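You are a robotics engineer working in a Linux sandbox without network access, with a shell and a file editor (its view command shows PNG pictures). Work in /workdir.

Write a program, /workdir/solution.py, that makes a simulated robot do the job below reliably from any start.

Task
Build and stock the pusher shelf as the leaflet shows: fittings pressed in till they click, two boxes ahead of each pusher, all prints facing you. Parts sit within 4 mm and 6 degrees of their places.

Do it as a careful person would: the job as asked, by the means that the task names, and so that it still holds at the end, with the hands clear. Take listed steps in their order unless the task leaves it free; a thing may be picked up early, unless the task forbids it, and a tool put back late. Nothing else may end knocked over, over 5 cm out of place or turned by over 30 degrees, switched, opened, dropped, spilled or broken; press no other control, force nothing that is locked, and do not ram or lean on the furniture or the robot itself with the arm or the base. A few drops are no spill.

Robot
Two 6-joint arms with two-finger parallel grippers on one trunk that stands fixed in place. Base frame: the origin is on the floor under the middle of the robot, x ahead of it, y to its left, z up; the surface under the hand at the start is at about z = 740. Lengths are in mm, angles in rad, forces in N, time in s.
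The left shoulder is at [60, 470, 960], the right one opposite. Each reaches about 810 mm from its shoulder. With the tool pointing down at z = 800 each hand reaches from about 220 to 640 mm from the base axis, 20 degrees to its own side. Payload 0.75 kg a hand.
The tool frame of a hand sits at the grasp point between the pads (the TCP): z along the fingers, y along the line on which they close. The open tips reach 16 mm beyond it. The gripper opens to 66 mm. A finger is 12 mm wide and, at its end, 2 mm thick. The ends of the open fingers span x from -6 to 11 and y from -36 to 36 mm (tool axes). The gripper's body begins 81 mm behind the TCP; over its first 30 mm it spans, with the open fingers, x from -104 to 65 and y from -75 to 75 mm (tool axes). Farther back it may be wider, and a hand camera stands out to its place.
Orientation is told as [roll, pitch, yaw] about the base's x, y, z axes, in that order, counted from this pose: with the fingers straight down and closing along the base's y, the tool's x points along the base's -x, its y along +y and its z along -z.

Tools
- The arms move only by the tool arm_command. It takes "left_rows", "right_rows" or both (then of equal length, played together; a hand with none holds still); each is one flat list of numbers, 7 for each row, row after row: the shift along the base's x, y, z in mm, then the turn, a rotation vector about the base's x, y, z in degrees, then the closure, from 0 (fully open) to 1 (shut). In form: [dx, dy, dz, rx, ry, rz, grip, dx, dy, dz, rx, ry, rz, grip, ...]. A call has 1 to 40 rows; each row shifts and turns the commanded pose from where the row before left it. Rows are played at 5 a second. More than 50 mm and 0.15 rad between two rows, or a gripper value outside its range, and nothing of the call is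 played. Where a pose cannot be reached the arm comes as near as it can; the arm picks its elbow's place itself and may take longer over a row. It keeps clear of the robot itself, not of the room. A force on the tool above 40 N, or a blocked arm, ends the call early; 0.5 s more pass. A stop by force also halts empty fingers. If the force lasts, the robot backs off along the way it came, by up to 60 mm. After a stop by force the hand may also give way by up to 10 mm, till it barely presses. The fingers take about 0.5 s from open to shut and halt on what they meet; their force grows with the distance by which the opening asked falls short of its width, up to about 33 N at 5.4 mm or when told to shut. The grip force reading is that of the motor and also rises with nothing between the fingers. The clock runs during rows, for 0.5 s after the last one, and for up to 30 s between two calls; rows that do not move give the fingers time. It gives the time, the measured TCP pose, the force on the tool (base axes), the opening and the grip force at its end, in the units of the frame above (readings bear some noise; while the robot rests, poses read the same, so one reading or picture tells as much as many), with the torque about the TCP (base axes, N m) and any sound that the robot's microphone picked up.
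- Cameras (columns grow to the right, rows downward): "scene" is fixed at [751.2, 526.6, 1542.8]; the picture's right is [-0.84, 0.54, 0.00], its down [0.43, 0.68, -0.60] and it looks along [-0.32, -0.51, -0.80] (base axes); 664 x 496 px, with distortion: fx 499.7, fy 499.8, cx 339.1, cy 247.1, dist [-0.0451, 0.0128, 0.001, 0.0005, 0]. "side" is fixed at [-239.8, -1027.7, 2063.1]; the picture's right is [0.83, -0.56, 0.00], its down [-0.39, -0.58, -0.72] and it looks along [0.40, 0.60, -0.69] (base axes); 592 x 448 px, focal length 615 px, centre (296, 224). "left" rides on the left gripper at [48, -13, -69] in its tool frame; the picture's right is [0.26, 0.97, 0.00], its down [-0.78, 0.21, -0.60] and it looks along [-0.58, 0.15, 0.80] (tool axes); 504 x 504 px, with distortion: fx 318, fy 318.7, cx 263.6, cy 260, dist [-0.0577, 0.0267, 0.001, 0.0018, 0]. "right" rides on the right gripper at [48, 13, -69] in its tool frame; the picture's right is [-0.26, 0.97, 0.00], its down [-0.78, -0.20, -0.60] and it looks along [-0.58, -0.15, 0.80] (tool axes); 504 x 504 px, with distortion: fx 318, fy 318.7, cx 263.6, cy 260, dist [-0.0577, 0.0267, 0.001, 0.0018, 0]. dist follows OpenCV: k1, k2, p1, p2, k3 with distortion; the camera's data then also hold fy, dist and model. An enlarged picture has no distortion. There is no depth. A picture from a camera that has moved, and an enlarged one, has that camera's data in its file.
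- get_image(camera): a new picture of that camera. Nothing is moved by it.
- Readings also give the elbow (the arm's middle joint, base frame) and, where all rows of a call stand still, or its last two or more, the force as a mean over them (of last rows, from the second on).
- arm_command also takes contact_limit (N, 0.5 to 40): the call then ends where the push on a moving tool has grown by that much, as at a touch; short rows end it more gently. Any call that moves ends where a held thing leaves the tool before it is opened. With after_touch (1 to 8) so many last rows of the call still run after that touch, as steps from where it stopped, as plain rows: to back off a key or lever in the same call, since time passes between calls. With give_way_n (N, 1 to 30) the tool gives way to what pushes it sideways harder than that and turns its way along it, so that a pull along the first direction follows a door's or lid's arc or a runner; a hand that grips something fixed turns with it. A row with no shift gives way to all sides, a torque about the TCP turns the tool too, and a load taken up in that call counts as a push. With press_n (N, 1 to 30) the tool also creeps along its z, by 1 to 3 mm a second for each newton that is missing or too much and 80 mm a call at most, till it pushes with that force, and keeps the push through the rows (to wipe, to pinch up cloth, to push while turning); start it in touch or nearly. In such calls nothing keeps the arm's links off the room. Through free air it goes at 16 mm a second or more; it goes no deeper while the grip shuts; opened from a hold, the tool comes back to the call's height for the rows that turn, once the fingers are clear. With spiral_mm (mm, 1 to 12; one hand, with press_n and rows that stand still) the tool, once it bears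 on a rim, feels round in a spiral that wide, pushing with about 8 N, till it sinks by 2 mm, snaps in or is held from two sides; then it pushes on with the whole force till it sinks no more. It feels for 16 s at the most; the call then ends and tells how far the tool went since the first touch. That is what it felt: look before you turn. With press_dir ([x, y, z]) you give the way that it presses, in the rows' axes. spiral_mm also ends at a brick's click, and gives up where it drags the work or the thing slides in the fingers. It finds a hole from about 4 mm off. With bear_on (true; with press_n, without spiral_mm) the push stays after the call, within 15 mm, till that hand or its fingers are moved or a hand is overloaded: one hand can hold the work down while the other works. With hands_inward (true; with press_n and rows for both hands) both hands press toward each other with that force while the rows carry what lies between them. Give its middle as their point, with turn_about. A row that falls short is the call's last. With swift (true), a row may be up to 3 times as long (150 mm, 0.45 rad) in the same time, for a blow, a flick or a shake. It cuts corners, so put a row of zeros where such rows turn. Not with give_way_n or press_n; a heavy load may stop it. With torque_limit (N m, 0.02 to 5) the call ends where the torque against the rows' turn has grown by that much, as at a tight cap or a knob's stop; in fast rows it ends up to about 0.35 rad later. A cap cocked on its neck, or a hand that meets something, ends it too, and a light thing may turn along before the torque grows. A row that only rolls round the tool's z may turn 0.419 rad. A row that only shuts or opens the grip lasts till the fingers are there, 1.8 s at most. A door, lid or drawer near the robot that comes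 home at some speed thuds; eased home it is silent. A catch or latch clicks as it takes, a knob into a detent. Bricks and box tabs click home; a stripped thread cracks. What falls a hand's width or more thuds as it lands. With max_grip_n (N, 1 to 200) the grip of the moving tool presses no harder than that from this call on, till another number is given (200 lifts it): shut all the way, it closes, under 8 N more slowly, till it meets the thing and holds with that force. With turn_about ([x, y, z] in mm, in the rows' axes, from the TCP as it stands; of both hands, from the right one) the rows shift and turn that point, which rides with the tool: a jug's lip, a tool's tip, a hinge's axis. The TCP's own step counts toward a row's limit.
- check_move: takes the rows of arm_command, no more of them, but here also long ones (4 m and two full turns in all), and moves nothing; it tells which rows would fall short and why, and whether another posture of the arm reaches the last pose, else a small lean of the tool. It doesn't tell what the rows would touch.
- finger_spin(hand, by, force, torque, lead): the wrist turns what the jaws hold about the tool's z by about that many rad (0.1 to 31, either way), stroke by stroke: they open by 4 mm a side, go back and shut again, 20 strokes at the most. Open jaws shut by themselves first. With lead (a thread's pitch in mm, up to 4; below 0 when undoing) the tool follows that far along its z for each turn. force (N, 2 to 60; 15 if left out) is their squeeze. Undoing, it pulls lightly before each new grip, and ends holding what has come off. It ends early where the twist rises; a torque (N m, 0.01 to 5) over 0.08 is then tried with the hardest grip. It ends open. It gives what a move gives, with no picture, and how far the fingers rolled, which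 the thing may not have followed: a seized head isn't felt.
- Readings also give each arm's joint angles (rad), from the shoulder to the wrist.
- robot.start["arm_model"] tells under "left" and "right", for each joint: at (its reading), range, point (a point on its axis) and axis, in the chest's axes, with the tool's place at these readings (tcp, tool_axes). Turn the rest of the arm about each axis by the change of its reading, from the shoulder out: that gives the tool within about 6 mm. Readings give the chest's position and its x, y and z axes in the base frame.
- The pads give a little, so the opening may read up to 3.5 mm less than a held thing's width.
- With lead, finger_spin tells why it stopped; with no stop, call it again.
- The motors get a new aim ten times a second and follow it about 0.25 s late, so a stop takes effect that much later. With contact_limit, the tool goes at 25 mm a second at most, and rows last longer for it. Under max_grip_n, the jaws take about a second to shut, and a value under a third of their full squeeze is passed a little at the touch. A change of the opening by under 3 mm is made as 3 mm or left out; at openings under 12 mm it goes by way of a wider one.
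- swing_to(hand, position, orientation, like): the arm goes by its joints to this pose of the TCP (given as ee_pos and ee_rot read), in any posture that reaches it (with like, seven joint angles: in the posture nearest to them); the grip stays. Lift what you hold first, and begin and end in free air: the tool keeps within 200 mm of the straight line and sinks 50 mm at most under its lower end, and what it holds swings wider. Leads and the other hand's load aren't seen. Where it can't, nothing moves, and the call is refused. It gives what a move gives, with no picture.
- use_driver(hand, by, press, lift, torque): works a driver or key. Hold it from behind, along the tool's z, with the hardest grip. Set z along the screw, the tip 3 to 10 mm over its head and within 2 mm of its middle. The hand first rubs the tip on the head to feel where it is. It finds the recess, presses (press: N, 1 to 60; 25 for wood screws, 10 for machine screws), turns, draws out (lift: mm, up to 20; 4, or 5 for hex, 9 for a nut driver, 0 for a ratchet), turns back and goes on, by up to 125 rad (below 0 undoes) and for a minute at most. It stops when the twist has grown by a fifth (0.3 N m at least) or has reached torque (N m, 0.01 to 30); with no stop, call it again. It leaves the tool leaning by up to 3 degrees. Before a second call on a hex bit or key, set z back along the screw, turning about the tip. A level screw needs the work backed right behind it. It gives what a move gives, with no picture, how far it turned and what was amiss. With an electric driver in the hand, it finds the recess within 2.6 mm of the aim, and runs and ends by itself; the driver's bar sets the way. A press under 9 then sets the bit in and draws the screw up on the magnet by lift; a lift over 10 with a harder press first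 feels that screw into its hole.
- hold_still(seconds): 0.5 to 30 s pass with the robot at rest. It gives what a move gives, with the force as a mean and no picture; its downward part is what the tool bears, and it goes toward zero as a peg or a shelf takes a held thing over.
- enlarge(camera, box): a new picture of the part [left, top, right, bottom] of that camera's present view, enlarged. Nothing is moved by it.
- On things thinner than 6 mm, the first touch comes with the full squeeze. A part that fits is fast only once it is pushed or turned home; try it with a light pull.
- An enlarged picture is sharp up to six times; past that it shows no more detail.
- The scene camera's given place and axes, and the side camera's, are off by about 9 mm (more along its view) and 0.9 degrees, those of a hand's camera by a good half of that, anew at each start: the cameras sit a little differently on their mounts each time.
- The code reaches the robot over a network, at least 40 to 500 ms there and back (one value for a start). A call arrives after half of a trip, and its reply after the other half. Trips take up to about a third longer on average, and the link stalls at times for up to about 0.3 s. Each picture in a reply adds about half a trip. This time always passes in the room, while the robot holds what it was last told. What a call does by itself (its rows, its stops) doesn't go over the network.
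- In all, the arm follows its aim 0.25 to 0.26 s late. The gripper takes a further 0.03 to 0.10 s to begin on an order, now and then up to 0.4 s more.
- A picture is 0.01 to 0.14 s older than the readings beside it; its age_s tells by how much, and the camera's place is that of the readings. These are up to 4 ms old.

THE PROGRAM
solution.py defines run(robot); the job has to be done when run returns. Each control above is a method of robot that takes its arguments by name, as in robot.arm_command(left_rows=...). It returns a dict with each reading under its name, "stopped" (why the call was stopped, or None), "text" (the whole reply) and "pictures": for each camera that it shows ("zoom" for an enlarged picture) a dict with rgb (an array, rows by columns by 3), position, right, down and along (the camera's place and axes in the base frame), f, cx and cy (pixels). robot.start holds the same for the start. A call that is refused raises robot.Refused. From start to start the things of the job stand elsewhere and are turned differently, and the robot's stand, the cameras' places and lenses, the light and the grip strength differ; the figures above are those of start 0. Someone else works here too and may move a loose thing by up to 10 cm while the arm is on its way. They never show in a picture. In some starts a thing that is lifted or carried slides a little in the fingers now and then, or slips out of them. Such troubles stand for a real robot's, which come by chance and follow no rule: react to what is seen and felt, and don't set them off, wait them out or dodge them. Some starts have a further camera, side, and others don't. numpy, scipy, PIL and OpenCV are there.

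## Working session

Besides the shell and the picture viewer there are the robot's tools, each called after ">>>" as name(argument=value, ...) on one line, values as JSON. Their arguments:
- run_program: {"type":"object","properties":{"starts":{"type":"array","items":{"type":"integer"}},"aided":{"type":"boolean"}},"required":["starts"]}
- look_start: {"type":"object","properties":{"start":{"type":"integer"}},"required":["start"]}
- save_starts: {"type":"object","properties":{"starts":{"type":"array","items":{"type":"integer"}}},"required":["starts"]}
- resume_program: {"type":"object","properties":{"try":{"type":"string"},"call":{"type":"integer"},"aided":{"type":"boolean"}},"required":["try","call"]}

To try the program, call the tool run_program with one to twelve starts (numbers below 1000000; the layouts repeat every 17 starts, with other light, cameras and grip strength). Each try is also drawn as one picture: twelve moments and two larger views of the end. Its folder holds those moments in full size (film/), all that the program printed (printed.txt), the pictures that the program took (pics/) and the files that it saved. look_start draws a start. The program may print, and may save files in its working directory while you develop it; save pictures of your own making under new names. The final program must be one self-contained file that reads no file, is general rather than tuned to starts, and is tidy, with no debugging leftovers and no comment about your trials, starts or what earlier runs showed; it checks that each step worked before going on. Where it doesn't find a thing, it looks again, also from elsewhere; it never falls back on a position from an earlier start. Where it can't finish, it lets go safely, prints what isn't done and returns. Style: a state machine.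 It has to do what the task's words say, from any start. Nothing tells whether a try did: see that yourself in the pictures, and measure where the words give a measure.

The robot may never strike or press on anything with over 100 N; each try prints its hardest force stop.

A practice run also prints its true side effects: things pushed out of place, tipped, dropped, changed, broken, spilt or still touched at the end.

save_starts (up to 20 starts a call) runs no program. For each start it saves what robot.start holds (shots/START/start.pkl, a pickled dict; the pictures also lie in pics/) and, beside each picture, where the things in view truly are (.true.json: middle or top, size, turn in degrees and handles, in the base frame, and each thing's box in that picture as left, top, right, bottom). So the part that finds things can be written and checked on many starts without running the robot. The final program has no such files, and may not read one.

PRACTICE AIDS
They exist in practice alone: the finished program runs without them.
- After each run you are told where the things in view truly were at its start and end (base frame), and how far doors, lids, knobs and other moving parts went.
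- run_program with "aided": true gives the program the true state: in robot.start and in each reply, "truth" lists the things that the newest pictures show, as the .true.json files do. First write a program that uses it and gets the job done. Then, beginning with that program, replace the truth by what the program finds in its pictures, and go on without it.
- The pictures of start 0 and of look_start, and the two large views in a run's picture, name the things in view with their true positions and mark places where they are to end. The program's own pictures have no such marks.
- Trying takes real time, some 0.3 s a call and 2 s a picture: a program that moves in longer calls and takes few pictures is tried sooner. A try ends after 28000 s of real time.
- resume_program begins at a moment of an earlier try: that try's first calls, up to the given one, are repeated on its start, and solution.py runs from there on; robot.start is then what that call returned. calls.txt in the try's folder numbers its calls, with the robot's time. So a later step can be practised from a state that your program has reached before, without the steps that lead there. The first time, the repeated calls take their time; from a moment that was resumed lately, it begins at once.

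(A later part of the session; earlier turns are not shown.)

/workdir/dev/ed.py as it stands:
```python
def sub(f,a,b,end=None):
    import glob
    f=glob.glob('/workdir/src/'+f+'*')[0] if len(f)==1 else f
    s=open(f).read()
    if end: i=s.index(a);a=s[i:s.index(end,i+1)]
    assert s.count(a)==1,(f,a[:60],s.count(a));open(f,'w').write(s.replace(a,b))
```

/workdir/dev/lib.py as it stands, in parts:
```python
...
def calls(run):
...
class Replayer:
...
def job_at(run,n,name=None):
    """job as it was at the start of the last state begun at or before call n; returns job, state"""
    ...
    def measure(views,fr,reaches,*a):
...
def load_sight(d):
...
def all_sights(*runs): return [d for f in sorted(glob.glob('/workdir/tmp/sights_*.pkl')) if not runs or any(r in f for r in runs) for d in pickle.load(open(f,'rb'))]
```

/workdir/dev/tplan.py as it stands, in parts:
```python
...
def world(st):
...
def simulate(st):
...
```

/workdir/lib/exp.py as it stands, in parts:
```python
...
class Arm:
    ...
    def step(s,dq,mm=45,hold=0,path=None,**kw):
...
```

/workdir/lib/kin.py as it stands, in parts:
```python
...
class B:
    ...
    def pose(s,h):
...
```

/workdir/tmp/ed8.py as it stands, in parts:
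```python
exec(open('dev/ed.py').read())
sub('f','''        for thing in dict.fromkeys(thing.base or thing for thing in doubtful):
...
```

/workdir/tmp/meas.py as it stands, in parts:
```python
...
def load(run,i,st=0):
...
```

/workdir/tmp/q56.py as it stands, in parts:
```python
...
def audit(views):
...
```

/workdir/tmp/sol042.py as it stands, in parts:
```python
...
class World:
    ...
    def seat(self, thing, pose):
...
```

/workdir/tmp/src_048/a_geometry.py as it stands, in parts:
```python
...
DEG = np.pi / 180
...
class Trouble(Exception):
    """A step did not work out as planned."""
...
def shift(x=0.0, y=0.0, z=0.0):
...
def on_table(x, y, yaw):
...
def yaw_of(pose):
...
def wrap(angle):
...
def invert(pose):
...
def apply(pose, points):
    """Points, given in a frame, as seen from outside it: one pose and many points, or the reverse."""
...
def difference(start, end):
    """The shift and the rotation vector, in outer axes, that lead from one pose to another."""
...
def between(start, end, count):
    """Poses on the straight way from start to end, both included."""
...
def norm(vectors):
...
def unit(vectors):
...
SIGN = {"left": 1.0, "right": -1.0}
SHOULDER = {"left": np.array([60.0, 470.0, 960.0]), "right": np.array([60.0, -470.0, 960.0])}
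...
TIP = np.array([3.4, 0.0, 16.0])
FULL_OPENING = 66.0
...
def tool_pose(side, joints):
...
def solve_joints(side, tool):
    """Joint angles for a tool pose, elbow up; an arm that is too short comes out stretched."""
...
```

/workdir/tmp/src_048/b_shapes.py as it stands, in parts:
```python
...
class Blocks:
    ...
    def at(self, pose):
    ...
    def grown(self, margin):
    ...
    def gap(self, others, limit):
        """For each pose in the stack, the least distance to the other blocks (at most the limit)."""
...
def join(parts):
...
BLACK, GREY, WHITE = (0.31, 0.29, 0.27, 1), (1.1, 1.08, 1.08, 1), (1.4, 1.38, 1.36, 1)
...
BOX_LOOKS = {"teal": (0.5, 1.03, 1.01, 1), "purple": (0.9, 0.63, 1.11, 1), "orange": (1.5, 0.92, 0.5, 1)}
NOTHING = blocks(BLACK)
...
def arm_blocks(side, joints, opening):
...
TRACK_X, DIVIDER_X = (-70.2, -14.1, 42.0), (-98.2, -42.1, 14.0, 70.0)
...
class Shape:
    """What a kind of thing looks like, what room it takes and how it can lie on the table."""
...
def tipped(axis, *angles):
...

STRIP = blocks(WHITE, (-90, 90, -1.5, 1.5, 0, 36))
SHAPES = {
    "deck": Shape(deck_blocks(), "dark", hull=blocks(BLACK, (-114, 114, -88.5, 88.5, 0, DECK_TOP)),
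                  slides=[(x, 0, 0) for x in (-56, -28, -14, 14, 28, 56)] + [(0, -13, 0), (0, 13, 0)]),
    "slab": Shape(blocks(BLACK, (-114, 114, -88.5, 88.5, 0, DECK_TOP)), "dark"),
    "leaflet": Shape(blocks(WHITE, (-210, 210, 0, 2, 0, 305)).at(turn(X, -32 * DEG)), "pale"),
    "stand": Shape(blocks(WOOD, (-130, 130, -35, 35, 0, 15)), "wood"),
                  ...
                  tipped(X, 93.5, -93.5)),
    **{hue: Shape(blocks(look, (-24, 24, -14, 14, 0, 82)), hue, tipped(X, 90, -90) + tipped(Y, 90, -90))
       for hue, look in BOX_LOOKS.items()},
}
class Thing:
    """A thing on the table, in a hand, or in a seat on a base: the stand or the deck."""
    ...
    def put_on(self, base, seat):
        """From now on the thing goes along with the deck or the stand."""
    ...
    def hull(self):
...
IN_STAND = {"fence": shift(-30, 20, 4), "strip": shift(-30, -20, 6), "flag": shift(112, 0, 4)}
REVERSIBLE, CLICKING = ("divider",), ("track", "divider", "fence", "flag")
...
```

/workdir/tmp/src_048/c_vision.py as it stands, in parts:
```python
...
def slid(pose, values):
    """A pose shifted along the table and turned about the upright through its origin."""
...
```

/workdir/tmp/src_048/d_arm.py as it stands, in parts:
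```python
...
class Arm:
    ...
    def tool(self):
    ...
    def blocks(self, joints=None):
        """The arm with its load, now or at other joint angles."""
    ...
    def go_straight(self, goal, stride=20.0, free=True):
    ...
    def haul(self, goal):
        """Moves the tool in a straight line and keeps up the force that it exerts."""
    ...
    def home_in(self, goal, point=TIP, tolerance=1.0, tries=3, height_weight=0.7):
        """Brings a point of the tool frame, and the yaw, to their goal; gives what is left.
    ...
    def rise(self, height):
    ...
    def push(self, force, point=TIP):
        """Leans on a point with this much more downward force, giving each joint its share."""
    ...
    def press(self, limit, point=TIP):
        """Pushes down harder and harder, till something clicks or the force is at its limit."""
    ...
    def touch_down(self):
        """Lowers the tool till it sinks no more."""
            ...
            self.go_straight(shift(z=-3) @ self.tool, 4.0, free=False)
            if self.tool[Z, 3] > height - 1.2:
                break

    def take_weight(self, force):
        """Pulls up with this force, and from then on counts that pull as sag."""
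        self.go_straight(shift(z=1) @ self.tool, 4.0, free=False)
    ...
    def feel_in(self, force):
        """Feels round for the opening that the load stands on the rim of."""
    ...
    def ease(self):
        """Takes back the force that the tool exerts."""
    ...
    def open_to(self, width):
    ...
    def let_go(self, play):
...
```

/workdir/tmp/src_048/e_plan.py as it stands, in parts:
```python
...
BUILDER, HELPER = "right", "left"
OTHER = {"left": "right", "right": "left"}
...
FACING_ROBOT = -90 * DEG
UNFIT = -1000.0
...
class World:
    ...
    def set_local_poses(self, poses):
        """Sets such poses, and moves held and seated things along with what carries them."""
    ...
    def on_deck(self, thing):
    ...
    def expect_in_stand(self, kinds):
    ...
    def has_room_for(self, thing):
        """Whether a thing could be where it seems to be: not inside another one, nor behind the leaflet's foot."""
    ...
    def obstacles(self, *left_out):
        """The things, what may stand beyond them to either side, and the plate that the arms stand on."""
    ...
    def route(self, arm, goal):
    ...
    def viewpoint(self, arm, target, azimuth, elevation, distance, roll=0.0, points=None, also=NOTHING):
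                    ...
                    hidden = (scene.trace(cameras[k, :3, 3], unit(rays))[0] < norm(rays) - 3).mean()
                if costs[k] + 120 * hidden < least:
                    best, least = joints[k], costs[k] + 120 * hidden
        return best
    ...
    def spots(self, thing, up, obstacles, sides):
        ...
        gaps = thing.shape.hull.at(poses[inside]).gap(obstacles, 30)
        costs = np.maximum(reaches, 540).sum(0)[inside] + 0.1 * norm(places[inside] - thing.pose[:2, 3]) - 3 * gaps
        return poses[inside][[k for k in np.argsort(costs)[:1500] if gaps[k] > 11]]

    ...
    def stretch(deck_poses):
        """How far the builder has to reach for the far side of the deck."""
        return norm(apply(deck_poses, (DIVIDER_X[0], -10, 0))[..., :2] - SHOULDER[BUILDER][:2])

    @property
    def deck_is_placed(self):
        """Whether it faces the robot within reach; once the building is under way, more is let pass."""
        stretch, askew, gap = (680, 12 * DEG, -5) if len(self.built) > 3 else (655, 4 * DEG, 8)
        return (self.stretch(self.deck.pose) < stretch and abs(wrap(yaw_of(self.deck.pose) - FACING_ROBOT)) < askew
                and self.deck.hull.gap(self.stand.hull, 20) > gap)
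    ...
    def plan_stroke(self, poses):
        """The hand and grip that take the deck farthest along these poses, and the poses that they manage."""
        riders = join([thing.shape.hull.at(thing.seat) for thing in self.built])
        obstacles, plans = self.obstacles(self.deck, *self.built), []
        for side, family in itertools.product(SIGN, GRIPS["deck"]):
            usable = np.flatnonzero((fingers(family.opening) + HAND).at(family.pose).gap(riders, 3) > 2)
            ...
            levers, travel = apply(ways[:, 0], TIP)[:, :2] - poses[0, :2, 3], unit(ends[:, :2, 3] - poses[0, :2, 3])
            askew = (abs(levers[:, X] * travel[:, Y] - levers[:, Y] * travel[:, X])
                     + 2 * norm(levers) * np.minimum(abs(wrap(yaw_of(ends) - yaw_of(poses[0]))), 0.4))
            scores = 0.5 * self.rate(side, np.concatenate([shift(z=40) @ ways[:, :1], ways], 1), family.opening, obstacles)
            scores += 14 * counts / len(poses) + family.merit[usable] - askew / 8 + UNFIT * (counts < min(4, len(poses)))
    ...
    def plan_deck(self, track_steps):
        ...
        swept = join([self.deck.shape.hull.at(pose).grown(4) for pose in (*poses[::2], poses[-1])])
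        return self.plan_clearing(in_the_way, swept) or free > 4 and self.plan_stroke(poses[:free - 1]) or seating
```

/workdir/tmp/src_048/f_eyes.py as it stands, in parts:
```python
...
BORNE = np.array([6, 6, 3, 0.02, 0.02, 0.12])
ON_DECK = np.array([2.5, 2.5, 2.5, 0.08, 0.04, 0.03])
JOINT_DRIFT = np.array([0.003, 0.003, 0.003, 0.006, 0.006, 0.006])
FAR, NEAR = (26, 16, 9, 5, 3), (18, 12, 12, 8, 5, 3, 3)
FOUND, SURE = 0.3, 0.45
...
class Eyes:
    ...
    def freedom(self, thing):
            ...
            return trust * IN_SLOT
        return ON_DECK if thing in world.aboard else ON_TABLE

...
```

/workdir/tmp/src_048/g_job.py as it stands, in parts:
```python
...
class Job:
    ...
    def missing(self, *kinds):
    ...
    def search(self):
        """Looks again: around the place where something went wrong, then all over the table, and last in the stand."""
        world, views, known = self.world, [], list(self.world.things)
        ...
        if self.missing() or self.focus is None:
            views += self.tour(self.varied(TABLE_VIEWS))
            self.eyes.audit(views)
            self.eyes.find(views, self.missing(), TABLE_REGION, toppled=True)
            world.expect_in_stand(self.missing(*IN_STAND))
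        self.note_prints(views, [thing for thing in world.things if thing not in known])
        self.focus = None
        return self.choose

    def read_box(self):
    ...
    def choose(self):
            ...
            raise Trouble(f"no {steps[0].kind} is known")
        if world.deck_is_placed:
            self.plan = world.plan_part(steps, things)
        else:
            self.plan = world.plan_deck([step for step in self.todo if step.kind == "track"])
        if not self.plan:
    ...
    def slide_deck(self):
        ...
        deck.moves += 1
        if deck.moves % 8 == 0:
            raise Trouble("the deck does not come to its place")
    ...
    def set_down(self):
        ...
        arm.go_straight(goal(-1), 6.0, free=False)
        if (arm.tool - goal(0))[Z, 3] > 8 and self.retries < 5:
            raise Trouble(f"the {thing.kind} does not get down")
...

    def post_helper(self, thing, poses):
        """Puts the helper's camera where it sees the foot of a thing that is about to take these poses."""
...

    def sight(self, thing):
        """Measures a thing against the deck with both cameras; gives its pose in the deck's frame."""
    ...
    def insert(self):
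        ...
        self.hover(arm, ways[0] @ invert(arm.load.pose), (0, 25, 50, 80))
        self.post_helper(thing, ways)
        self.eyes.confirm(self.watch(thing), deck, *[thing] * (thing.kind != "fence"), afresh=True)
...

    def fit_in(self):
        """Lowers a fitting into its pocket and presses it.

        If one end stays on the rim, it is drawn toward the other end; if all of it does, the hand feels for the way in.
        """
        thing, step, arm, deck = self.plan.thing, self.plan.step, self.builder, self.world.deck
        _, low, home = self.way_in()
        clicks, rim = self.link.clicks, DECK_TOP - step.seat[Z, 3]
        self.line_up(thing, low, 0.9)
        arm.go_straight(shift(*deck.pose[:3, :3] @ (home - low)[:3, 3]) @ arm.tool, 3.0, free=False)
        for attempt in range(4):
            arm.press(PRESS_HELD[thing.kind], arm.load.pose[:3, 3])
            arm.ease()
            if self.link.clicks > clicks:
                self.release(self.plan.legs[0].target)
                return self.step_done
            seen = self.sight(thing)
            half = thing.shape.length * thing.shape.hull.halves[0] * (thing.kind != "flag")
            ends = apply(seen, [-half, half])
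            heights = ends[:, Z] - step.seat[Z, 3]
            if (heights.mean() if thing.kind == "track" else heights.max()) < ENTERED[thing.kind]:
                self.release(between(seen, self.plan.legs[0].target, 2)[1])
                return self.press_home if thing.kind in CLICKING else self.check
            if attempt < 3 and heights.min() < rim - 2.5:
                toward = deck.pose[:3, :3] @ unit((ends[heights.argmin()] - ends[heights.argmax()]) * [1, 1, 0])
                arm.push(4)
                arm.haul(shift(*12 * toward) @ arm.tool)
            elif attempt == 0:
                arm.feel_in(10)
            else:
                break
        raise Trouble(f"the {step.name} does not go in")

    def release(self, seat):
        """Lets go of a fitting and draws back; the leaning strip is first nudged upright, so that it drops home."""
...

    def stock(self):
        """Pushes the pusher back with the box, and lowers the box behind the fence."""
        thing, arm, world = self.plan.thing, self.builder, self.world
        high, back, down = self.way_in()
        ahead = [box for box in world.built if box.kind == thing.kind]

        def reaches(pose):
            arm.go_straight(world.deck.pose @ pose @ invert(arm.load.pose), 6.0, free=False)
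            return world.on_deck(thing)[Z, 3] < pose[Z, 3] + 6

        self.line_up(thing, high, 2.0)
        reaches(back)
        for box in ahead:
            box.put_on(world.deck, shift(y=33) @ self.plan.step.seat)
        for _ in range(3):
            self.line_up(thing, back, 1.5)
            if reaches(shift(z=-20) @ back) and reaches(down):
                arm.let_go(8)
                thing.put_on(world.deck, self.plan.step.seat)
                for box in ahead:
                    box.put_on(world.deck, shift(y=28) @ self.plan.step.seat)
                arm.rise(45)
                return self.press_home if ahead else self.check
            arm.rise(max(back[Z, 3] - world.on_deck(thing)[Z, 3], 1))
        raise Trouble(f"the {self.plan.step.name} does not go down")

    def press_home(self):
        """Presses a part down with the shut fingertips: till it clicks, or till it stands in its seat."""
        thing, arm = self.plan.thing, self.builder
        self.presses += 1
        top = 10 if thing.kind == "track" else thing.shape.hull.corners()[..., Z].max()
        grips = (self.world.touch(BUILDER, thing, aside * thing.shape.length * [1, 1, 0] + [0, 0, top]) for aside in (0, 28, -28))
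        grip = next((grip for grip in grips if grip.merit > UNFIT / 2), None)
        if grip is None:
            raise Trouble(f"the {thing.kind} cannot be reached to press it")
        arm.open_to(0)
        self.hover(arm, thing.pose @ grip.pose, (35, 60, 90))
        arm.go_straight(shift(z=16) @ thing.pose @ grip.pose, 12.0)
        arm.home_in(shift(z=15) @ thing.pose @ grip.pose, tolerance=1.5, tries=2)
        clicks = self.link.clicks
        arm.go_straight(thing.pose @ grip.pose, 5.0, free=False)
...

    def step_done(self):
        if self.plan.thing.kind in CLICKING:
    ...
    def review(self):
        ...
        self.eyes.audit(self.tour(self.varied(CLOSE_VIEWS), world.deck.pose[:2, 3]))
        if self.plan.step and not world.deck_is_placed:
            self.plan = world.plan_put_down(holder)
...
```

```bash
cd /workdir; export OMP_NUM_THREADS=1 OPENBLAS_NUM_THREADS=1; python3 dev/brief.py 048_start51 1085 1135 1 | cut -c1-250; echo; python3 dev/brief.py 048_start59 812 860 1 | cut -c1-250;  echo; python3 dev/brief.py 048_start56 540 560 2 | cut -c1-200;  echo; python3 dev/brief.py 048_start62 665 684 2 | cut -c1-200; echo; python3 dev/brief.py 048_start51 398 420 1 | cut -c1-250
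```

```text
 1085 take width 26.6 tip [340.9 312.7 804.8]
 1086:set_down h0
[1093 t=1804] reach orange second orange box score 28 [(right, 28, 15)] h0 h3
 1104:pick 1105 take width 26.6 tip [292 97.8 805.9]
 1106:insert !!insert the left arm has no free way
 1108:recover
 1108:insert !!insert the left arm has no free way
 1109:recover
 1109:review !!insert the left arm has no free way
 1118:recover
 1118:insert
 1122:stock h0 S[-1.8 -38.8 47 -1.5 0.5 -0.2] h2 S[-0.3 5.6 44.3 0.9 -0.8 0.2]
 1134:press_home


[813 t=1451] reach divider None score 24 [(left, 2.4, 15)] h0 h0
 820:pick 821 take width 1.8 tip [669.8 380.6 769.1]
 822:set_down h0 !!set_down the divider does not get down
 827:recover
 829:set_down h0 !!set_down the divider does not get down
 832:recover
 834:review h0 !!set_down the divider does not get down
 846:recover
 847:set_down h0 !!set_down the divider does not get down
 850:recover
 851:set_down h0
[858 t=1549] reach divider None score 18 [(left, 2.4, 8)]

 P8@44.9 P12@44.7 SNAP P16@44.0
[547 t=1234] reach divider divider 3 score 15 [(left, 44, 90), (right, 2.4, 15)]
   try 81 [2.8 -0.9 0] 550 measure di81 d=[0.3 0 0 0 0 0] drift [0 0 0 0 1 0] 0.1s
   552 measure di88 d=[0 0.3 0 0 0 0] drift [0 0 0 0 1 0] 0.1s h0[-0.2 1 -1.1] h1[0.3 -0.5 0.9]
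 556:pick !!pick the left hand has missed the divider
 557:recover
 560:search

 P9@39.5 P13@39.2 SNAP P17@38.2
[672 t=1135] reach divider divider 2 score 19 [(left, 44, 90), (right, 2.4, 23)]
   try 60 [0.1 -0.1 0] try 51 [0 -0.2 0] try 54 [4.6 0 0] 675 measure di60 pu58 st54 d=[0.1 -0.2 0 0 0 0] drift [0 -1 -1 1 -1 0] 0.1s
   677 measure di65 pu6 st53 d=[0.1 0.5 0 0 0 0] drift [0 -2 -1 -3 0 0] 0.1s h1[0.4 -1.3 0.4] h0[-0.3 -0.5 -3.9]
 680:pick !!pick the left hand has missed the divider
 681:recover
 684:search

 P15@45.9
[402 t=733] reach divider None score 15 [(left, 0, 130)] h1 h2
 413:drag P11@11.4 !!drag the left arm cannot reach that far
 414:recover !!recover the left arm cannot reach that far
 415:recover
 418:search
```

```bash
cd /workdir; export OMP_NUM_THREADS=1 OPENBLAS_NUM_THREADS=1; cat > tmp/q.py <<'E'
exec(open('/workdir/dev/lib.py').read())
np.set_printoptions(precision=1)
job,st=job_at('048_start51',1108,'insert');w=job.world;h=job.helper
print('helper',h.tool[:3,3],h.joints,'gap others',h.blocks().gap(job.builder.blocks(),100),'obst',h.blocks().gap(w.obstacles(),100), 'builder',job.builder.tool[:3,3])
vp=w.viewpoint
def v(*a,**k):
    j=vp(*a,**k);print('goal',tool_pose('left',j)[:3,3],j,h.blocks(j).gap(job.builder.blocks(),100));return j
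w.viewpoint=v
try: st()
except Exception as e: print(e)
for run,n in (('048_start56',556),('048_start62',680)):
    C=calls(run);print(run,[ (i,C[i][2].get('left_width'),C[i][2].get('left_ee_pos'),C[i][2].get('left_contact_force')) for i in range(n-3,n+2)])
    job,st=job_at(run,n,'pick');t=job.plan.thing;g=job.plan.legs[0].grip;print(apply(invert(t.pose)@job.helper.tool,TIP),apply(g.pose,TIP),apply(job.helper.tool,TIP),'lean',np.arccos(-job.helper.tool[2,2])/DEG, job.helper.tool[2,1])
job,st=job_at('048_start59',822,'set_down');print(job.plan.legs[0].target[:3,3],job.plan.thing.pose[:3,3])
E
python3 tmp/q.py | cut -c1-900; python3 dev/raw.py 048_start59 821 828 | cut -c1-250;  python3 dev/raw.py 048_start51 411 416 | cut -c1-250
```

```text
helper [ 327.4  401.3 1042.7] [ 0.3 -0.3  1.9 -0.   1.5  0.3] gap others 100.0 obst 100.0 builder [ 379.3 -122.3  969.9]
goal [ 207.5 -102.6  913. ] [ 1.6  0.8  1.  -0.9  1.3  1.4] 88.1788785248597
the left arm has no free way
048_start56 [(553, 59.9, [327.1, 434.8, 757.8], [-3.0, -1.0, 1.6]), (554, 59.9, [324.2, 435.4, 757.5], [-0.6, 0.8, 0.0]), (555, 59.2, [325.0, 435.3, 756.2], [-4.5, 1.6, 9.3]), (556, 59.0, [325.2, 435.4, 756.0], [-7.3, 3.6, 15.6]), (557, 48.1, [323.5, 435.3, 755.9], [-11.9, 3.3, 19.7])]
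[  2.3 -35.4  20.8] [  5.7 -35.   22. ] [328.1 430.4 742.3] lean 22.487294601917373 -0.04545569108781954
048_start62 [(677, None, None, None), (678, 59.9, [466.5, 148.3, 774.1], [-1.2, 1.8, 2.0]), (679, 60.2, [467.2, 147.6, 760.9], [-2.3, 2.7, 8.4]), (680, 60.2, [467.4, 147.4, 760.9], [-2.9, 1.2, 8.4]), (681, 3.8, [471.3, 146.2, 764.7], [-2.7, 2.5, 10.7])]
[ -2.2 -49.5  20.3] [  7.5 -50.   22. ] [470.6 153.2 746.9] lean 3.4904894498910455 -0.06087760531503698
[320.7 -56.4 740. ] [668.7 380.9 781.6]
821 l 1 [0. 0. 0. 0. 0. 0.] g1.00 pos [663.3 375.4 782. ] F [ 4.4 -1.9  5.2] w 1.8   
822 l 6 [ 5.5 -2.3 64.5 -0.6 -2.1 -0.6] g1.00 pos [662.5 375.4 823.6] F [ 0.4  0.  -2.3] w 1.8   
823 r 26 [-188.5 -313.1  164.1   40.4   19.1 -173.9] g0.90 pos [ 330.1 -401.2 1046.1] F [3.  1.3 1.1] w 7.6   
824 l 40 [-353.3 -430.1  -23.7  -64.8   58.6  238.1] g1.00 pos [320.6 -51.8 823.5] F [0.7 0.1 1.4] w 1.8   
825 l 1 [0. 0. 0. 0. 0. 0.] g1.00 pos [320.4 -51.7 823.2] F [ 0.4 -1.2  1.6] w 1.8   
826 l 4 [  0.4   0.6 -25.5   0.3  -0.3   0.6] g1.00 pos [319.8 -50.8 795.6] F [ 0.6 -2.   1.5] w 1.8   
827 l 4 [ -0.6  -0.6 -15.   -0.1   0.2   0.3] g1.00 pos [321.  -52.5 791.4] F [-1.8  6.3 10. ] w 1.8   
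828 r 1 [0. 0. 0. 0. 0. 0.] g0.73 pos [ 329.  -401.7 1045.9] F [2.8 0.9 1.2] w 17.6   
411 l 2 [-2.7  1.1 -1.2  0.6  1.1 -0.1] g1.00 pos [626.8  50.9 760.7] F [-3.5  1.2  2.7] w 0.0   
412 l 2 [-0.7 -0.1  0.8  0.1  0.4 -0.1] g1.00 pos [625.6  51.7 760.7] F [-3.   2.4  3.8] w 0.0   
413 l 2 [ 2.5 -1.8 -0.8 -0.4 -0.5  0. ] g1.00 pos [627.4  50.3 760.9] F [-4.9  2.6  2.8] w 0.0   
414 l 7 [ -7.8   5.6 -18.6   1.6   2.3   0. ] g1.00 pos [627.9  50.4 760.1] F [-4.5  2.7 10.6] w 0.0   
415 l 1 [0. 0. 0. 0. 0. 0.] g0.85 pos [630.1  50.1 764. ] F [ 3.4 -2.8  1.7] w 9.7   
416 l 1 [0. 0. 0. 0. 0. 0.] g0.70 pos [632.1  50.2 766.9] F [ 1.  -0.3  2.4] w 19.4   
```

```bash
cd /workdir; export OMP_NUM_THREADS=1 OPENBLAS_NUM_THREADS=1; cat > tmp/q.py <<'E'
exec(open('/workdir/dev/lib.py').read())
np.set_printoptions(precision=2)
S=[d for d in all_sights('048') if d['kind'] in BOX_LOOKS and d['state']=='stock'][::2]
print(len(S))
res={}
for sx,sy,sz in ((0,0,0),(.4,.4,.4),(.8,.8,.4),(.4,0,0),(0,.4,0)):
    for hue,look in BOX_LOOKS.items():
        b=blocks(look,(-24+sx,24-sx,-14+sy,14-sy,sz,82-sz));sh=Shape(b,hue);SHAPES[hue].parts=sh.parts;SHAPES[hue].ends=sh.ends
    out=[]
    for d in S:
        job,V,things=load_sight(d);th=things[-1]
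        r=job.eyes.measure(V,job.eyes.landmarks(V,*things),NEAR)
        out.append([r[th],*difference(job.plan.step.seat,job.world.on_deck(th))[:3]])
    out=np.array(out);res[sx,sy,sz]=out
    print((sx,sy,sz),'share %.3f'%out[:,0].mean(),'dXYZ',(out-res[0,0,0])[:,1:].mean(0),(out-res[0,0,0])[:,1:].std(0),flush=True)
E
time python3 tmp/q.py
```

```text
84
(0, 0, 0) share 0.651 dXYZ [0. 0. 0.] [0. 0. 0.]
(0.4, 0.4, 0.4) share 0.716 dXYZ [-0.44 -0.55  0.47] [1.33 0.71 0.5 ]
(0.8, 0.8, 0.4) share 0.678 dXYZ [-0.64 -1.    0.69] [1.72 0.97 0.63]
(0.4, 0, 0) share 0.672 dXYZ [ 0.03 -0.11  0.08] [0.71 0.51 0.54]
(0, 0.4, 0) share 0.690 dXYZ [-0.07 -0.15  0.19] [1.04 0.57 0.45]
real	7m35.719s
user	7m28.424s
sys	0m1.821s
```

```bash
cd /workdir; python3 - <<'E'
exec(open('dev/ed.py').read())
sub('b',"""    **{hue: Shape(blocks(look, (-24, 24, -14, 14, 0, 82)), hue, tipped(X, 90, -90) + tipped(Y, 90, -90))
       for hue, look in BOX_LOOKS.items()},""","""    **{hue: Shape(blocks(look, BOX).grown(-BOX_ROUNDING), hue, tipped(X, 90, -90) + tipped(Y, 90, -90), hull=blocks(look, BOX))
       for hue, look in BOX_LOOKS.items()},""")
sub('b',"STRIP = blocks(WHITE, (-90, 90, -1.5, 1.5, 0, 36))\n","STRIP = blocks(WHITE, (-90, 90, -1.5, 1.5, 0, 36))\nBOX, BOX_ROUNDING = (-24, 24, -14, 14, 0, 82), 0.4\n")

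sub('d',"""            if self.tool[Z, 3] > height - 1.2:
                break
""","""            if self.tool[Z, 3] > height - 1.2:
                break
        if self.is_bearing:
            self.ease()
""")

sub('e',"""            askew = (abs(levers""","""            turning = np.minimum(abs(wrap(yaw_of(ends) - yaw_of(poses[0]))) / 0.4, 1)
            leans = np.arccos(-family.pose[usable, Z, Z].clip(-1, 1))
            askew = (abs(levers[:, X] * travel[:, Y] - levers[:, Y] * travel[:, X])
                     + turning * (0.4 * norm(levers) + 320 * np.maximum(leans - 15 * DEG, 0)))
""",end="            scores = 0.5 * self.rate")
sub('e','''        """The hand and grip that take the deck farthest along these poses, and the poses that they manage."""''','''        """The hand and grip that take the deck farthest along these poses, and the poses that they manage.

        Only upright fingers can turn the deck: leaning ones ride up out of its shallow pockets.
        """''')
sub('e',"""        costs = np.maximum(reaches, 540).sum(0)[inside] + 0.1 * norm(places[inside] - thing.pose[:2, 3]) - 3 * gaps
""","""        brink = np.maximum(self.bounds[0, X] + 30 - corners[..., X].min(0), 0)
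        costs = (np.maximum(reaches, 540).sum(0) + 0.1 * norm(places - thing.pose[:2, 3]) + 1.5 * brink)[inside] - 3 * gaps
""")
sub('e',"""                if costs[k] + 120 * hidden < least:
""","""                if costs[k] + 120 * hidden < least and (also is NOTHING or self.route(arm, joints[k])):
""")
sub('e',"""        return self.plan_clearing(in_the_way, swept) or free > 4 and self.plan_stroke(poses[:free - 1]) or seating""",
"""        return (self.plan_clearing(in_the_way, swept) or free > 4 and self.plan_stroke(poses[:free - 1])
                or seating or tracks and self.plan_part(track_steps, tracks))""")

sub('f',"ON_DECK = np.array([2.5, 2.5, 2.5, 0.08, 0.04, 0.03])\n","ON_DECK = np.array([2.5, 2.5, 2.5, 0.08, 0.04, 0.03])\nIN_LANE = np.array([2.5, 0.7, 2.5, 0.012, 0.06, 0.012])\n")
sub('f',"""        return ON_DECK if thing in world.aboard else ON_TABLE""","""        if thing.base and thing.kind in BOX_LOOKS:
            return IN_LANE
        return ON_DECK if thing in world.aboard else ON_TABLE""")

sub('g',"""            views += self.tour(self.varied(TABLE_VIEWS))
            self.eyes.audit(views)
            self.eyes.find(views, self.missing(), TABLE_REGION, toppled=True)
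            world.expect_in_stand(self.missing(*IN_STAND))
""","""            views += self.tour(self.varied(TABLE_VIEWS))
            self.eyes.audit(views)
            self.eyes.find(views, self.missing(), TABLE_REGION, toppled=True)
            for thing in known:
                if thing not in world.things and self.missing(thing.kind) and world.has_room_for(thing):
                    world.things.append(thing)
            world.expect_in_stand(self.missing(*IN_STAND))
""")
sub('g','''        """Looks again: around the place where something went wrong, then all over the table, and last in the stand."""''','''        """Looks again: around the place where something went wrong, then all over the table.

        What is found nowhere may still be, hard to see, where it was, or in the stand: the hand will look closely.
        """''')
sub('g',"if deck.moves % 8 == 0:","if deck.moves % 12 == 0:")
sub('g',"""        if (arm.tool - goal(0))[Z, 3] > 8 and self.retries < 5:""","""        if (arm.tool - goal(0))[Z, 3] > 5:
            arm.touch_down()
        if (arm.tool - goal(0))[Z, 3] > (12 if slot is None else 8) and self.retries < 5:""")

sub('g',"    def post_helper(self, thing, poses):",'''    def post(self, arm, thing, poses):
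        """Puts an arm's camera where it sees, past the other arm, the foot of a thing that is about to take these poses."""
        world, other = self.world, self.arms[OTHER[arm.side]]
        corners = thing.shape.hull[:1].at(poses[-1]).corners()[0]
        points = corners[corners[:, Z].argsort()[:4]] + [0, 0, 14]
        tools = poses[[0, -1]] @ invert(thing.pose) @ other.tool
        bodies = join([arm_blocks(other.side, joints, other.width) for joints in solve_joints(other.side, tools)])
        arm.open_to(FULL_OPENING)
        outlook = OUTLOOKS.get(thing.kind, (-60, 35, 300)) if arm is self.helper else (35, 40, 290)
        outlook += world.random.uniform((-15, -3, -30), (15, 12, 30)) * (self.retries > 0)
        joints = world.viewpoint(arm, points.mean(0), *outlook, points=points, also=bodies)
        if joints is None:
            raise Trouble(f"the place of the {thing.kind} cannot be watched")
        self.move(arm, joints)

    def watch(self, thing):
        middle = (thing.middle + thing.pose[:3, 3]) / 2
        return [self.eyes.look(arm, None if arm.load else middle) for arm in (self.builder, self.helper)]

''',end="    def sight(self, thing):")
sub('g',"self.post_helper(thing, ways)","self.post(self.helper, thing, ways)")

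sub('g',"    def fit_in(self):",'''    def fit_in(self):
        """Lowers a fitting into its pocket and presses it.

        If it stays on the rim, the hand feels for the way in, or lines it up anew, a little toward its lower end.
        """
        thing, step, target, arm, deck = self.plan.thing, self.plan.step, self.plan.legs[0].target, self.builder, self.world.deck
        _, low, home = self.way_in()
        clicks, depth = self.link.clicks, (home - low)[:3, 3]
        half = thing.shape.length * thing.shape.hull.halves[0] * (thing.kind != "flag")
        for attempt in range(4):
            if attempt % 2 and thing.kind not in ("fence", "strip"):
                arm.feel_in(10)
            else:
                if attempt:
                    arm.rise(max((low - self.world.on_deck(thing))[Z, 3], 0) + 3)
                self.line_up(thing, low, 0.9)
                arm.go_straight(shift(*deck.pose[:3, :3] @ depth) @ arm.tool, 3.0, free=False)
            arm.press(PRESS_HELD[thing.kind], arm.load.pose[:3, 3])
            arm.ease()
            if self.link.clicks > clicks:
                self.release(target)
                return self.step_done
            seen = self.sight(thing)
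            ends = apply(seen, [-half, half])
            heights = ends[:, Z] - step.seat[Z, 3]
            if (heights.mean() if thing.kind == "track" else heights.max()) < ENTERED[thing.kind] and norm((seen - target)[:2, 3]) < 4.5:
                self.release(between(seen, target, 2)[1])
                return self.press_home if thing.kind in CLICKING else self.check
            if np.ptp(heights) > 2:
                low = shift(*1.5 * unit(ends[heights.argmin()] - ends[heights.argmax()])[:2]) @ low
        raise Trouble(f"the {step.name} does not go in")

''',end="    def release(self, seat):")

sub('g',"    def stock(self):",'''    def stock(self):
        """Pushes the pusher back with the box, and lowers the box behind the fence; if it lands on a divider, tries beside."""
        thing, arm, world = self.plan.thing, self.builder, self.world
        high, back, down = self.way_in()
        ahead = [box for box in world.built if box.kind == thing.kind]

        def reaches(pose):
            arm.go_straight(world.deck.pose @ pose @ invert(arm.load.pose), 6.0, free=False)
            return world.on_deck(thing)[Z, 3] < pose[Z, 3] + 6

        self.line_up(thing, high, 2.0)
        reaches(back)
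        for box in ahead:
            box.put_on(world.deck, shift(y=33) @ self.plan.step.seat)
        for aside in shift(x=np.array([0, 2.5, -2.5, 0])):
            self.line_up(thing, aside @ back, 1.5)
            if reaches(aside @ shift(z=-20) @ back) and reaches(aside @ down):
                arm.let_go(16)
                thing.put_on(world.deck, self.plan.step.seat)
                for box in ahead:
                    box.put_on(world.deck, shift(y=28) @ self.plan.step.seat)
                arm.rise(45)
                return self.press_home if ahead else self.check
            arm.rise(max(back[Z, 3] - world.on_deck(thing)[Z, 3], 1))
        raise Trouble(f"the {self.plan.step.name} does not go down")

    def press_home(self):
        """Presses a part down with the shut fingertips, on its higher side, and draws it toward its seat."""
        thing, target, arm, deck = self.plan.thing, self.plan.legs[0].target, self.builder, self.world.deck
        self.presses += 1
        top = 10 if thing.kind == "track" else thing.shape.hull.corners()[..., Z].max()
        halves = thing.shape.hull.halves[0, :2]
        along, most = np.eye(3)[halves.argmax()], min(0.4 * halves.max(), 28)
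        asides = (np.clip(400 * thing.seat[Z, :3] @ along, -most, most), 0, most, -most)
        grips = (self.world.touch(BUILDER, thing, aside * along + [0, 0, top]) for aside in asides)
        grip = next((grip for grip in grips if grip.merit > UNFIT / 2), None)
        if grip is None:
            raise Trouble(f"the {thing.kind} cannot be reached to press it")
        arm.open_to(0)
        self.hover(arm, thing.pose @ grip.pose, (35, 60, 90))
        arm.go_straight(shift(z=16) @ thing.pose @ grip.pose, 12.0)
        arm.home_in(shift(z=15) @ thing.pose @ grip.pose, tolerance=1.5, tries=2)
        clicks = self.link.clicks
        arm.go_straight(thing.pose @ grip.pose, 5.0, free=False)
        astray = (apply(deck.pose @ target @ grip.pose, TIP) - apply(thing.pose @ grip.pose, TIP))[:2]
        if norm(astray) > 3:
            arm.push(4)
            arm.haul(shift(*astray) @ arm.tool)
        arm.press(PRESS_FREE[thing.kind])
        arm.ease()
        arm.rise(60)
        thing.put_on(deck, between(thing.seat, target, 2)[1])
        return self.step_done if self.link.clicks > clicks else self.check

    def check(self):
        """Looks at a part that was let go without a click: it is in its seat, is pressed again or is taken up anew."""
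        thing, target = self.plan.thing, self.plan.legs[0].target
        for arm in (self.builder, self.helper):
            self.post(arm, thing, thing.pose[None])
        error = abs(difference(target, self.sight(thing)))
        off, askew = error[:2].max(), norm(error[3:]) / DEG - self.presses
        if thing.kind in BOX_LOOKS:
            is_home = off < 6 and error[Z] < 2.5 and askew < 3
        elif thing.kind in CLICKING:
            is_home = off < 3.8 and error[Z] < 0.7 and askew < 3 and self.presses > 1
        else:
            is_home = off < 3.8 and error[Z] < 2.5 and askew < 5.5
        if is_home:
            return self.step_done
        if off < 9 and askew < 20 and self.presses < 3:
            return self.press_home
        if self.retries < 2:
            self.retries += 1
            thing.put_on(self.world.deck, between(thing.seat, target, 2)[1])
            return self.check
        print(f"The {self.plan.step.name} is not in its seat.")
        self.troubles += 1
        thing.base = None
        return self.choose

''',end="    def step_done(self):")
E
grep -n "post_helper" src/* dev/*.py | head; export OMP_NUM_THREADS=1 OPENBLAS_NUM_THREADS=1; cat dev/tplan.py | head -60
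```

```text
exec(open('/workdir/dev/lib.py').read())
class DArm:
    def __init__(s,side): s.side=side;s.load=None;s.joints=HOME[side];s.width=66;s.mount=Arm(Link(FakeRobot(first_start("042_start2"))),side).mount
    blocks=Arm.blocks
def world(st):
    w=World({s:DArm(s) for s in SIGN});T=[t for t in map(true_thing,truths(st))]
    f=[t for t in T if t.kind=='fence'][0];w.stand=Thing('stand',f.pose@invert(IN_STAND['fence']));w.deck=[t for t in T if t.kind=='deck'][0]
    T+=[w.stand,Thing('flag',w.stand.pose@IN_STAND['flag'])]
    c=np.concatenate([t.hull.corners().reshape(-1,3) for t in T])[:,:2];w.bounds=np.array([c.min(0)-[0,15],c.max(0)])
    T.append(Thing('leaflet',on_table(max(w.stand.pose[0,3]+35+330,w.deck.hull.corners()[...,0].max()+60),w.deck.pose[1,3],-np.pi/2)));w.things=T
    for t in T:
        if t.kind in IN_STAND: t.put_on(w.stand,IN_STAND[t.kind])
    for k in BOX_LOOKS:
        if sum(t.kind==k for t in T)<2: print('missing',k)
    return w
def lean(T): return round(np.arccos(-T[2,2].clip(-1,1))/DEG)
def simulate(st):
    w=world(st);todo=list(STEPS);out=[];t0=time.time()
    for it in range(45):
        if not todo: break
        steps=[s for s in todo if s.stage==todo[0].stage];things=[t for t in w.loose if t.kind==steps[0].kind]
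        if not things: todo=todo[len(steps):];continue
        try: p=w.plan_part(steps,things) if w.deck_is_placed else w.plan_deck([s for s in todo if s.kind=='track'])
        except Trouble as e: out.append(str(e));break
        if not p: out.append('FAIL '+(steps[0].name if w.deck_is_placed else 'deck'));break
        L=p.legs
        if p.thing is w.deck:
            out.append('DECK%s(%d,%d,%d)'%(L[0].side[0]+'%d:%d'%(L[0].grip.width,lean(L[0].grip.pose)),*L[0].target[-1][:2,3],yaw_of(L[0].target[-1])/DEG));w.deck.pose=L[0].target[-1];w.set_local_poses({})
        elif L[0].grip.width==0: out.append('DRAG%s%d'%(L[0].side[0],lean(p.thing.pose@L[0].grip.pose)));p.thing.pose=L[0].target[-1]
        elif p.step is None: out.append('%s>%s%d'%(p.thing.kind[:2],L[0].side[0],p.score));p.thing.pose=L[0].target;p.thing.moves+=1
        else:
            out.append('%s%s%d/%d'%(p.thing.kind[:2],'H'*(len(L)-1)+('p' if p.thing.kind=='track' and L[-1].grip.width<9 else ''),p.score,lean(w.deck.pose@L[-1].target@L[-1].grip.pose)))
            for o in w.built:
                if o.kind==p.thing.kind and o.kind in BOX_LOOKS: o.put_on(w.deck,shift(y=28)@o.seat)
            p.thing.put_on(w.deck,L[-1].target);todo.remove(p.step)
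            if p.thing.kind in('track','strip','flag'):
                g=w.touch(BUILDER,p.thing,(0,0,9.4 if p.thing.kind=='track' else 36 if p.thing.kind=='strip' else 86));out[-1]+='t%d'%lean(p.thing.pose@g.pose) if g.merit>-500 else 'NOTOUCH'
    print(st,'%.0fs'%(time.time()-t0),*out,flush=True)
    return w,todo
if __name__=='__main__':
    import multiprocessing as mp
    def f(st): return top(simulate(st)[0].things)
    S=list(eval(sys.argv[1]));mont(mp.Pool(2).map(f,S,1),'/workdir/tmp/a.png',4,labels=list(map(str,S)))
```

```bash
cd /workdir; export OMP_NUM_THREADS=1 OPENBLAS_NUM_THREADS=1; time python3 dev/tplan.py "range(17)" 2>&1 | sed -E 's/ (di|fe|te|pu|or|st|fl)[0-9]+\/[0-9]+(t[0-9]+)?//g' | cut -c1-330
```

```text
0 6s tr>r27 te>r34 DECKr41:0(476,-75,-90) tr33/0t0 tr28/0t5 tr18/15t20 di>l17 diH12/30 diH15/23 DRAGl40 diH19/0 te>l20 pu>l22 or>l21
1 9s tr>r20 or>r30 tr>r23 te>r34 tr>r28 DECKl41:15(501,24,-88) DECKr41:23(500,-105,-90) tr32/0t0 tr26/8t5 trp13/8t15 di>l19 diH14/23 diH17/15 DRAGl35 diH18/8 te>l26 pu>l30 or>l27
2 6s tr>r34 tr>r12 DECKr36:0(564,-88,-94) DECKr41:0(524,-120,-90) tr32/0t0 tr26/0t5 trp15/8t20 di>l18 diH14/23 di>l22 di>l14 te>l16 pu>l30 or>l30
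3 7s tr>r33 DECKl41:15(531,19,-90) DECKr41:30(488,-90,-90) tr33/0t0 tr29/0t5 tr19/15t20 di>l18 diH14/23 diH16/15 diH20/0 te>l24 te>r26 pu>l30 or>l30NOTOUCH
4 6s tr>r34 tr>r28 DECKr41:15(560,-165,-89) tr31/0t10 tr26/0t10 tr23/15t20 di>l20 diH15/23 di>l23 DRAGl15 diH9/15 te>l25 pu>l30 or>l30NOTOUCH
5 6s tr>r18 tr>r30 pu>r34 tr>r29 DECKl41:23(582,20,-88) DECKl41:45(580,-14,-88) DECKr36:15(572,-180,-90) tr31/0t10 tr27/0t10 tr19/15t20 diH15/23 diH18/23 diH14/15 diH18/8 te>l25 pu>l10 or>l30
6 6s tr>r26 tr>r32 tr>r29 DECKr36:15(548,-150,-90) tr31/0t10 tr28/8t5 tr21/15t20 di>l20 di>l20 diH14/30 diH10/23 te>l24 pu>l26 or>l26
7 7s tr>r34 tr>r26 pu>r34 DECKl41:0(488,60,-85) DECKl41:23(444,-34,-89) tr32/0t0 tr27/8t10 trp6/8t20 diH15/15 diH17/8 diH20/0 FAIL divider 1
9 5s tr>r16 tr>r17 tr>r33 DECKl41:38(560,28,-90) DECKr36:38(582,-183,-90) tr30/0t10 tr25/8t10 tr16/15t20 diH15/23 diH18/23 diH14/15 DRAGl20 diH18/8 te>l24 pu>l29
8 13s tr>r23 tr>r28 or>r34 te>r34 tr>r18 DECKl9:15(590,32,-3) DECKl9:30(596,-12,-3) DECKr25:8(620,-195,-76) DECKr41:15(596,-210,-90) tr29/0t10 tr21/15t20 trp18/0t10 diH14/30 diH18/23 di>l24 diH15/15 te>l24 or>l30
11 8s tr>r34 tr>r33 DECKr9:8(536,-15,-160) DECKr36:0(536,-15,-104) DECKr41:15(500,-105,-89) tr33/0t0 tr29/0t5 tr21/8t15 diH14/23 di>l24 diH17/15 diH14/15 te>l26 pu>l30 or>l30
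10 11s tr>r20 pu>r34 tr>r32 DECKr25:8(512,-60,-66) DECKr41:15(488,-90,-89) tr33/0t0 tr29/0t5 tr18/15t20 diH14/23 diH17/15 diH19/0 DRAGl20 diH19/0 te>l22 pu>l20 or>l22NOTOUCH
13 5s te>r34 tr>r24 DECKr36:8(476,-75,-90) tr32/0t0 tr26/8t5 trp15/8t20 di>l17 di>l17 diH8/30 diH11/23 te>l19 pu>l20 or>l18NOTOUCH
12 7s tr>r30 tr>r34 DECKr9:15(536,-45,-161) DECKr36:0(536,-45,-94) DECKr41:8(500,-105,-89) tr33/0t0 tr29/0t5 trp14/0t15 diH14/23 diH18/23 diH16/8 diH13/15 te>l20 pu>l20 or>l22
15 6s pu>r34 tr>r17 tr>r18 tr>r32 DECKl41:30(545,15,-94) DECKr36:15(536,-135,-90) tr31/0t0 tr27/0t5 trp12/0t15 diH14/23 di>l23 diH18/23 di>l25 te>l22 pu>l21 or>l18
16 6s tr>r27 tr>r27 DECKr41:15(488,-90,-89) tr32/0t0 tr25/0t5 tr>r19 tr23/15t20 di>l18 di>l18 diH14/23 diH17/15 te>l20 pu>l20 or>l20
14 23s tr>r21 tr>r27 te>r34 tr>r25 DECKl41:30(599,34,-146) DECKl41:45(598,-10,-146) DECKl41:45(597,-44,-146) DECKr9:23(596,-90,-127) DECKr36:8(548,-150,-90) tr29/8t10 tr27/0t5 tr>r9 tr23/15t20 di>l20 diH15/23 diH14/15 diH16/8 te>l20 pu>l24 or>l24
real	1m13.698s
user	2m6.806s
sys	0m7.270s
```

```bash
cd /workdir; export OMP_NUM_THREADS=1 OPENBLAS_NUM_THREADS=1; cat > tmp/q.py <<'E'
__name__='x'
exec(open('/workdir/dev/tplan.py').read())
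for st in (9,15,5,14,8): print(st,yaw_of(world(st).deck.pose)/DEG,world(st).deck.pose[:2,3])
w,todo=simulate(7)
t=[t for t in w.loose if t.kind=='divider'][0];print(t.middle,yaw_of(t.pose)/DEG,[max(map(np.max,w.pick_scores(s,t,t.pose))) for s in SIGN])
print([max(map(np.max,w.seat_scores(t,todo[0],f))) for f in (0,np.pi)],todo[0].name)
cv2.imwrite('tmp/a.png',top(w.things,0.7))
E
python3 tmp/q.py | cut -c1-200
```

```text
9 -90.0 [557.  64.]
15 -96.0 [545.  51.]
5 -88.0 [584.  56.]
14 -146.0 [601.  80.]
8 -3.0 [586.  67.]
7 7s tr>r34 tr>r26 pu>r34 DECKl41:0(488,60,-85) DECKl41:23(444,-34,-89) tr32/0t0 tr27/8t10 trp6/8t20 diH15/15 diH17/8 diH20/0 FAIL divider 1
[273.1 360.4 746.2] 96.0 [np.float64(11.26819551543975), np.float64(-1000.0)]
[np.float64(-1000.0), np.float64(-1000.0)] divider 1
```

View /workdir/tmp/a.png

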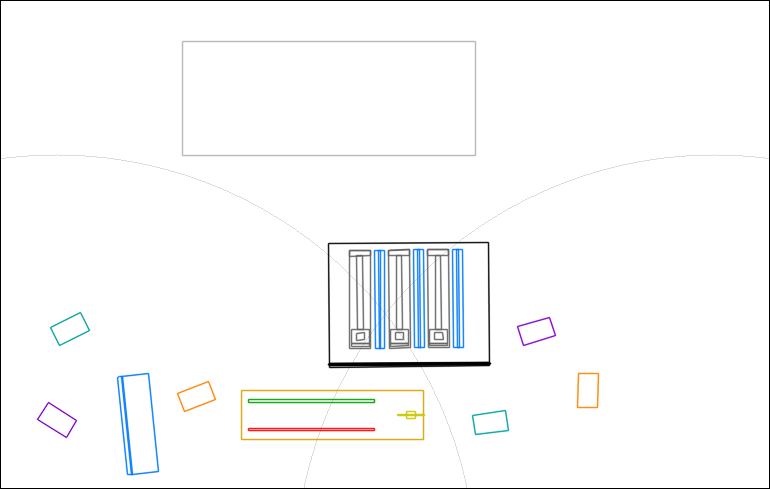

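```bash
cd /workdir; export OMP_NUM_THREADS=1 OPENBLAS_NUM_THREADS=1; cat > tmp/q.py <<'E'
__name__='x'
exec(open('/workdir/dev/tplan.py').read())
w,todo=simulate(7)
t=[t for t in w.loose if t.kind=='divider'][0]
w.things=[u for u in w.things if u.kind not in BOX_LOOKS]
def sc(step,kind): 
    s=max(max(map(np.max,w.seat_scores(Thing(kind,np.eye(4)),step,f))) for f in (0,np.pi)[:1+(kind=='divider')]);return int(s) if s>-500 else -1
for x in (440,460,480,500,530,560,590):
    row=[]
    for stretch in (630,640,648,655,665,675):
        y=-470+np.sqrt(stretch**2-(x-10-60)**2)-98.2
        w.set_local_poses({w.deck:on_table(x,y,FACING_ROBOT)});row.append('%d:%d'%(y,sc(todo[0],'divider')))
    print(x,row)
E
python3 tmp/q.py | cut -c1-200
```

```text
7 7s tr>r34 tr>r26 pu>r34 DECKl41:0(488,60,-85) DECKl41:23(444,-34,-89) tr32/0t0 tr27/8t10 trp6/8t20 diH15/15 diH17/8 diH20/0 FAIL divider 1
440 ['-58:9', '-45:7', '-36:-1', '-27:-1', '-15:-1', '-3:-1']
460 ['-73:9', '-60:8', '-50:4', '-41:-1', '-29:-1', '-17:-1']
480 ['-89:9', '-76:8', '-66:5', '-57:-1', '-44:-1', '-31:-1']
500 ['-107:10', '-94:8', '-83:7', '-74:4', '-60:-1', '-47:-1']
530 ['-137:10', '-123:9', '-111:8', '-101:6', '-87:-1', '-74:-1']
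560 ['-172:11', '-156:9', '-144:9', '-133:8', '-118:4', '-103:-1']
590 ['-212:11', '-195:10', '-181:9', '-169:8', '-153:5', '-137:-1']
```

```bash
cd /workdir; python3 - <<'E'
exec(open('dev/ed.py').read())
sub('e','''        """How far the builder has to reach for the far side of the deck."""
        return norm(apply(deck_poses, (DIVIDER_X[0], -10, 0))[..., :2] - SHOULDER[BUILDER][:2])

    @property
    def deck_is_placed(self):
        """Whether it faces the robot within reach; once the building is under way, more is let pass."""
        stretch, askew, gap = (680, 12 * DEG, -5) if len(self.built) > 3 else (655, 4 * DEG, 8)
''','''        """How far the builder has to reach for the far side of the deck; a lean of the tool helps only straight ahead."""
        way = apply(deck_poses, (DIVIDER_X[0], -10, 0))[..., :2] - SHOULDER[BUILDER][:2]
        return np.maximum(norm(way), norm(way - (90, 0)) + 59)

    def deck_is_placed(self, strictly=False):
        """Whether it faces the robot within reach; once the building is under way, more is let pass."""
        stretch, askew, gap = (655, 4 * DEG, 8) if strictly or len(self.built) < 4 else (680, 12 * DEG, -5)
''')
sub('g','''        if world.deck_is_placed:
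            self.plan = world.plan_part(steps, things)
        else:
''','''        if world.deck_is_placed():
            self.plan = world.plan_part(steps, things)
        if not self.plan and not world.deck_is_placed(strictly=True):
''')
sub('g',"not world.deck_is_placed:","not world.deck_is_placed():")
sub('dev/tplan.py',"if w.deck_is_placed else w.plan_deck","if w.deck_is_placed() else w.plan_deck")
sub('dev/tplan.py',"if w.deck_is_placed else 'deck'","if w.deck_is_placed() else 'deck'")
sub('dev/tplan.py',"def simulate(st):\n    w=world(st);","def simulate(st):\n    w=world(st%100);w.random=np.random.default_rng(st//100)\n    if st>=100:\n        for t in w.things:\n            if not t.base: t.pose=slid(t.pose,w.random.normal(0,(1.5,1.5,.01)))\n        w.set_local_poses({})\n    ")
sub('dev/tplan.py',"w.deck.pose=L[0].target[-1];","w.deck.pose=slid(L[0].target[-1],w.random.normal(0,(4,4,.02))*(st>=100));")
sub('dev/tplan.py',"p.thing.pose=L[0].target;p.thing.moves+=1","p.thing.pose=slid(L[0].target,w.random.normal(0,(1.5,1.5,.01))*(st>=100));p.thing.moves+=1")
E
export OMP_NUM_THREADS=1 OPENBLAS_NUM_THREADS=1; time python3 dev/tplan.py "[k*100+i for k in (1,2,3) for i in range(17)]" > tmp/tp.log 2>&1; grep -c . tmp/tp.log; grep -E "FAIL|room|Error" tmp/tp.log | sed -E 's/ (di|fe|te|pu|or|st|fl)[0-9]+\/[0-9]+(t[0-9]+)?//g' | cut -c1-400; grep -o "DECK[^(]*" tmp/tp.log | sort | uniq -c | sort -rn | head -30 | tr '\n' ' '
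```

```text
51
301 3s tr>r20 tr>r19 tr>r32 DECKl41:15(517,56,-88) FAIL deck
     14 DECKr41:15      10 DECKr36:15      10 DECKr36:0       9 DECKr41:0       9 DECKl41:38       7 DECKl41:30       6 DECKl41:15       5 DECKr41:8       5 DECKr25:8       5 DECKl41:23       4 DECKr41:23       4 DECKl41:45       3 DECKr9:8       3 DECKr9:15       3 DECKl41:0       2 DECKr9:38       2 DECKr9:23       2 DECKr41:30       2 DECKr36:8       2 DECKr36:30       2 DECKl9:30       2 DECKl9:15       1 DECKr36:23       1 DECKr25:15       1 DECKl9:23 
real	3m36.330s
user	6m30.343s
sys	0m21.921s
```

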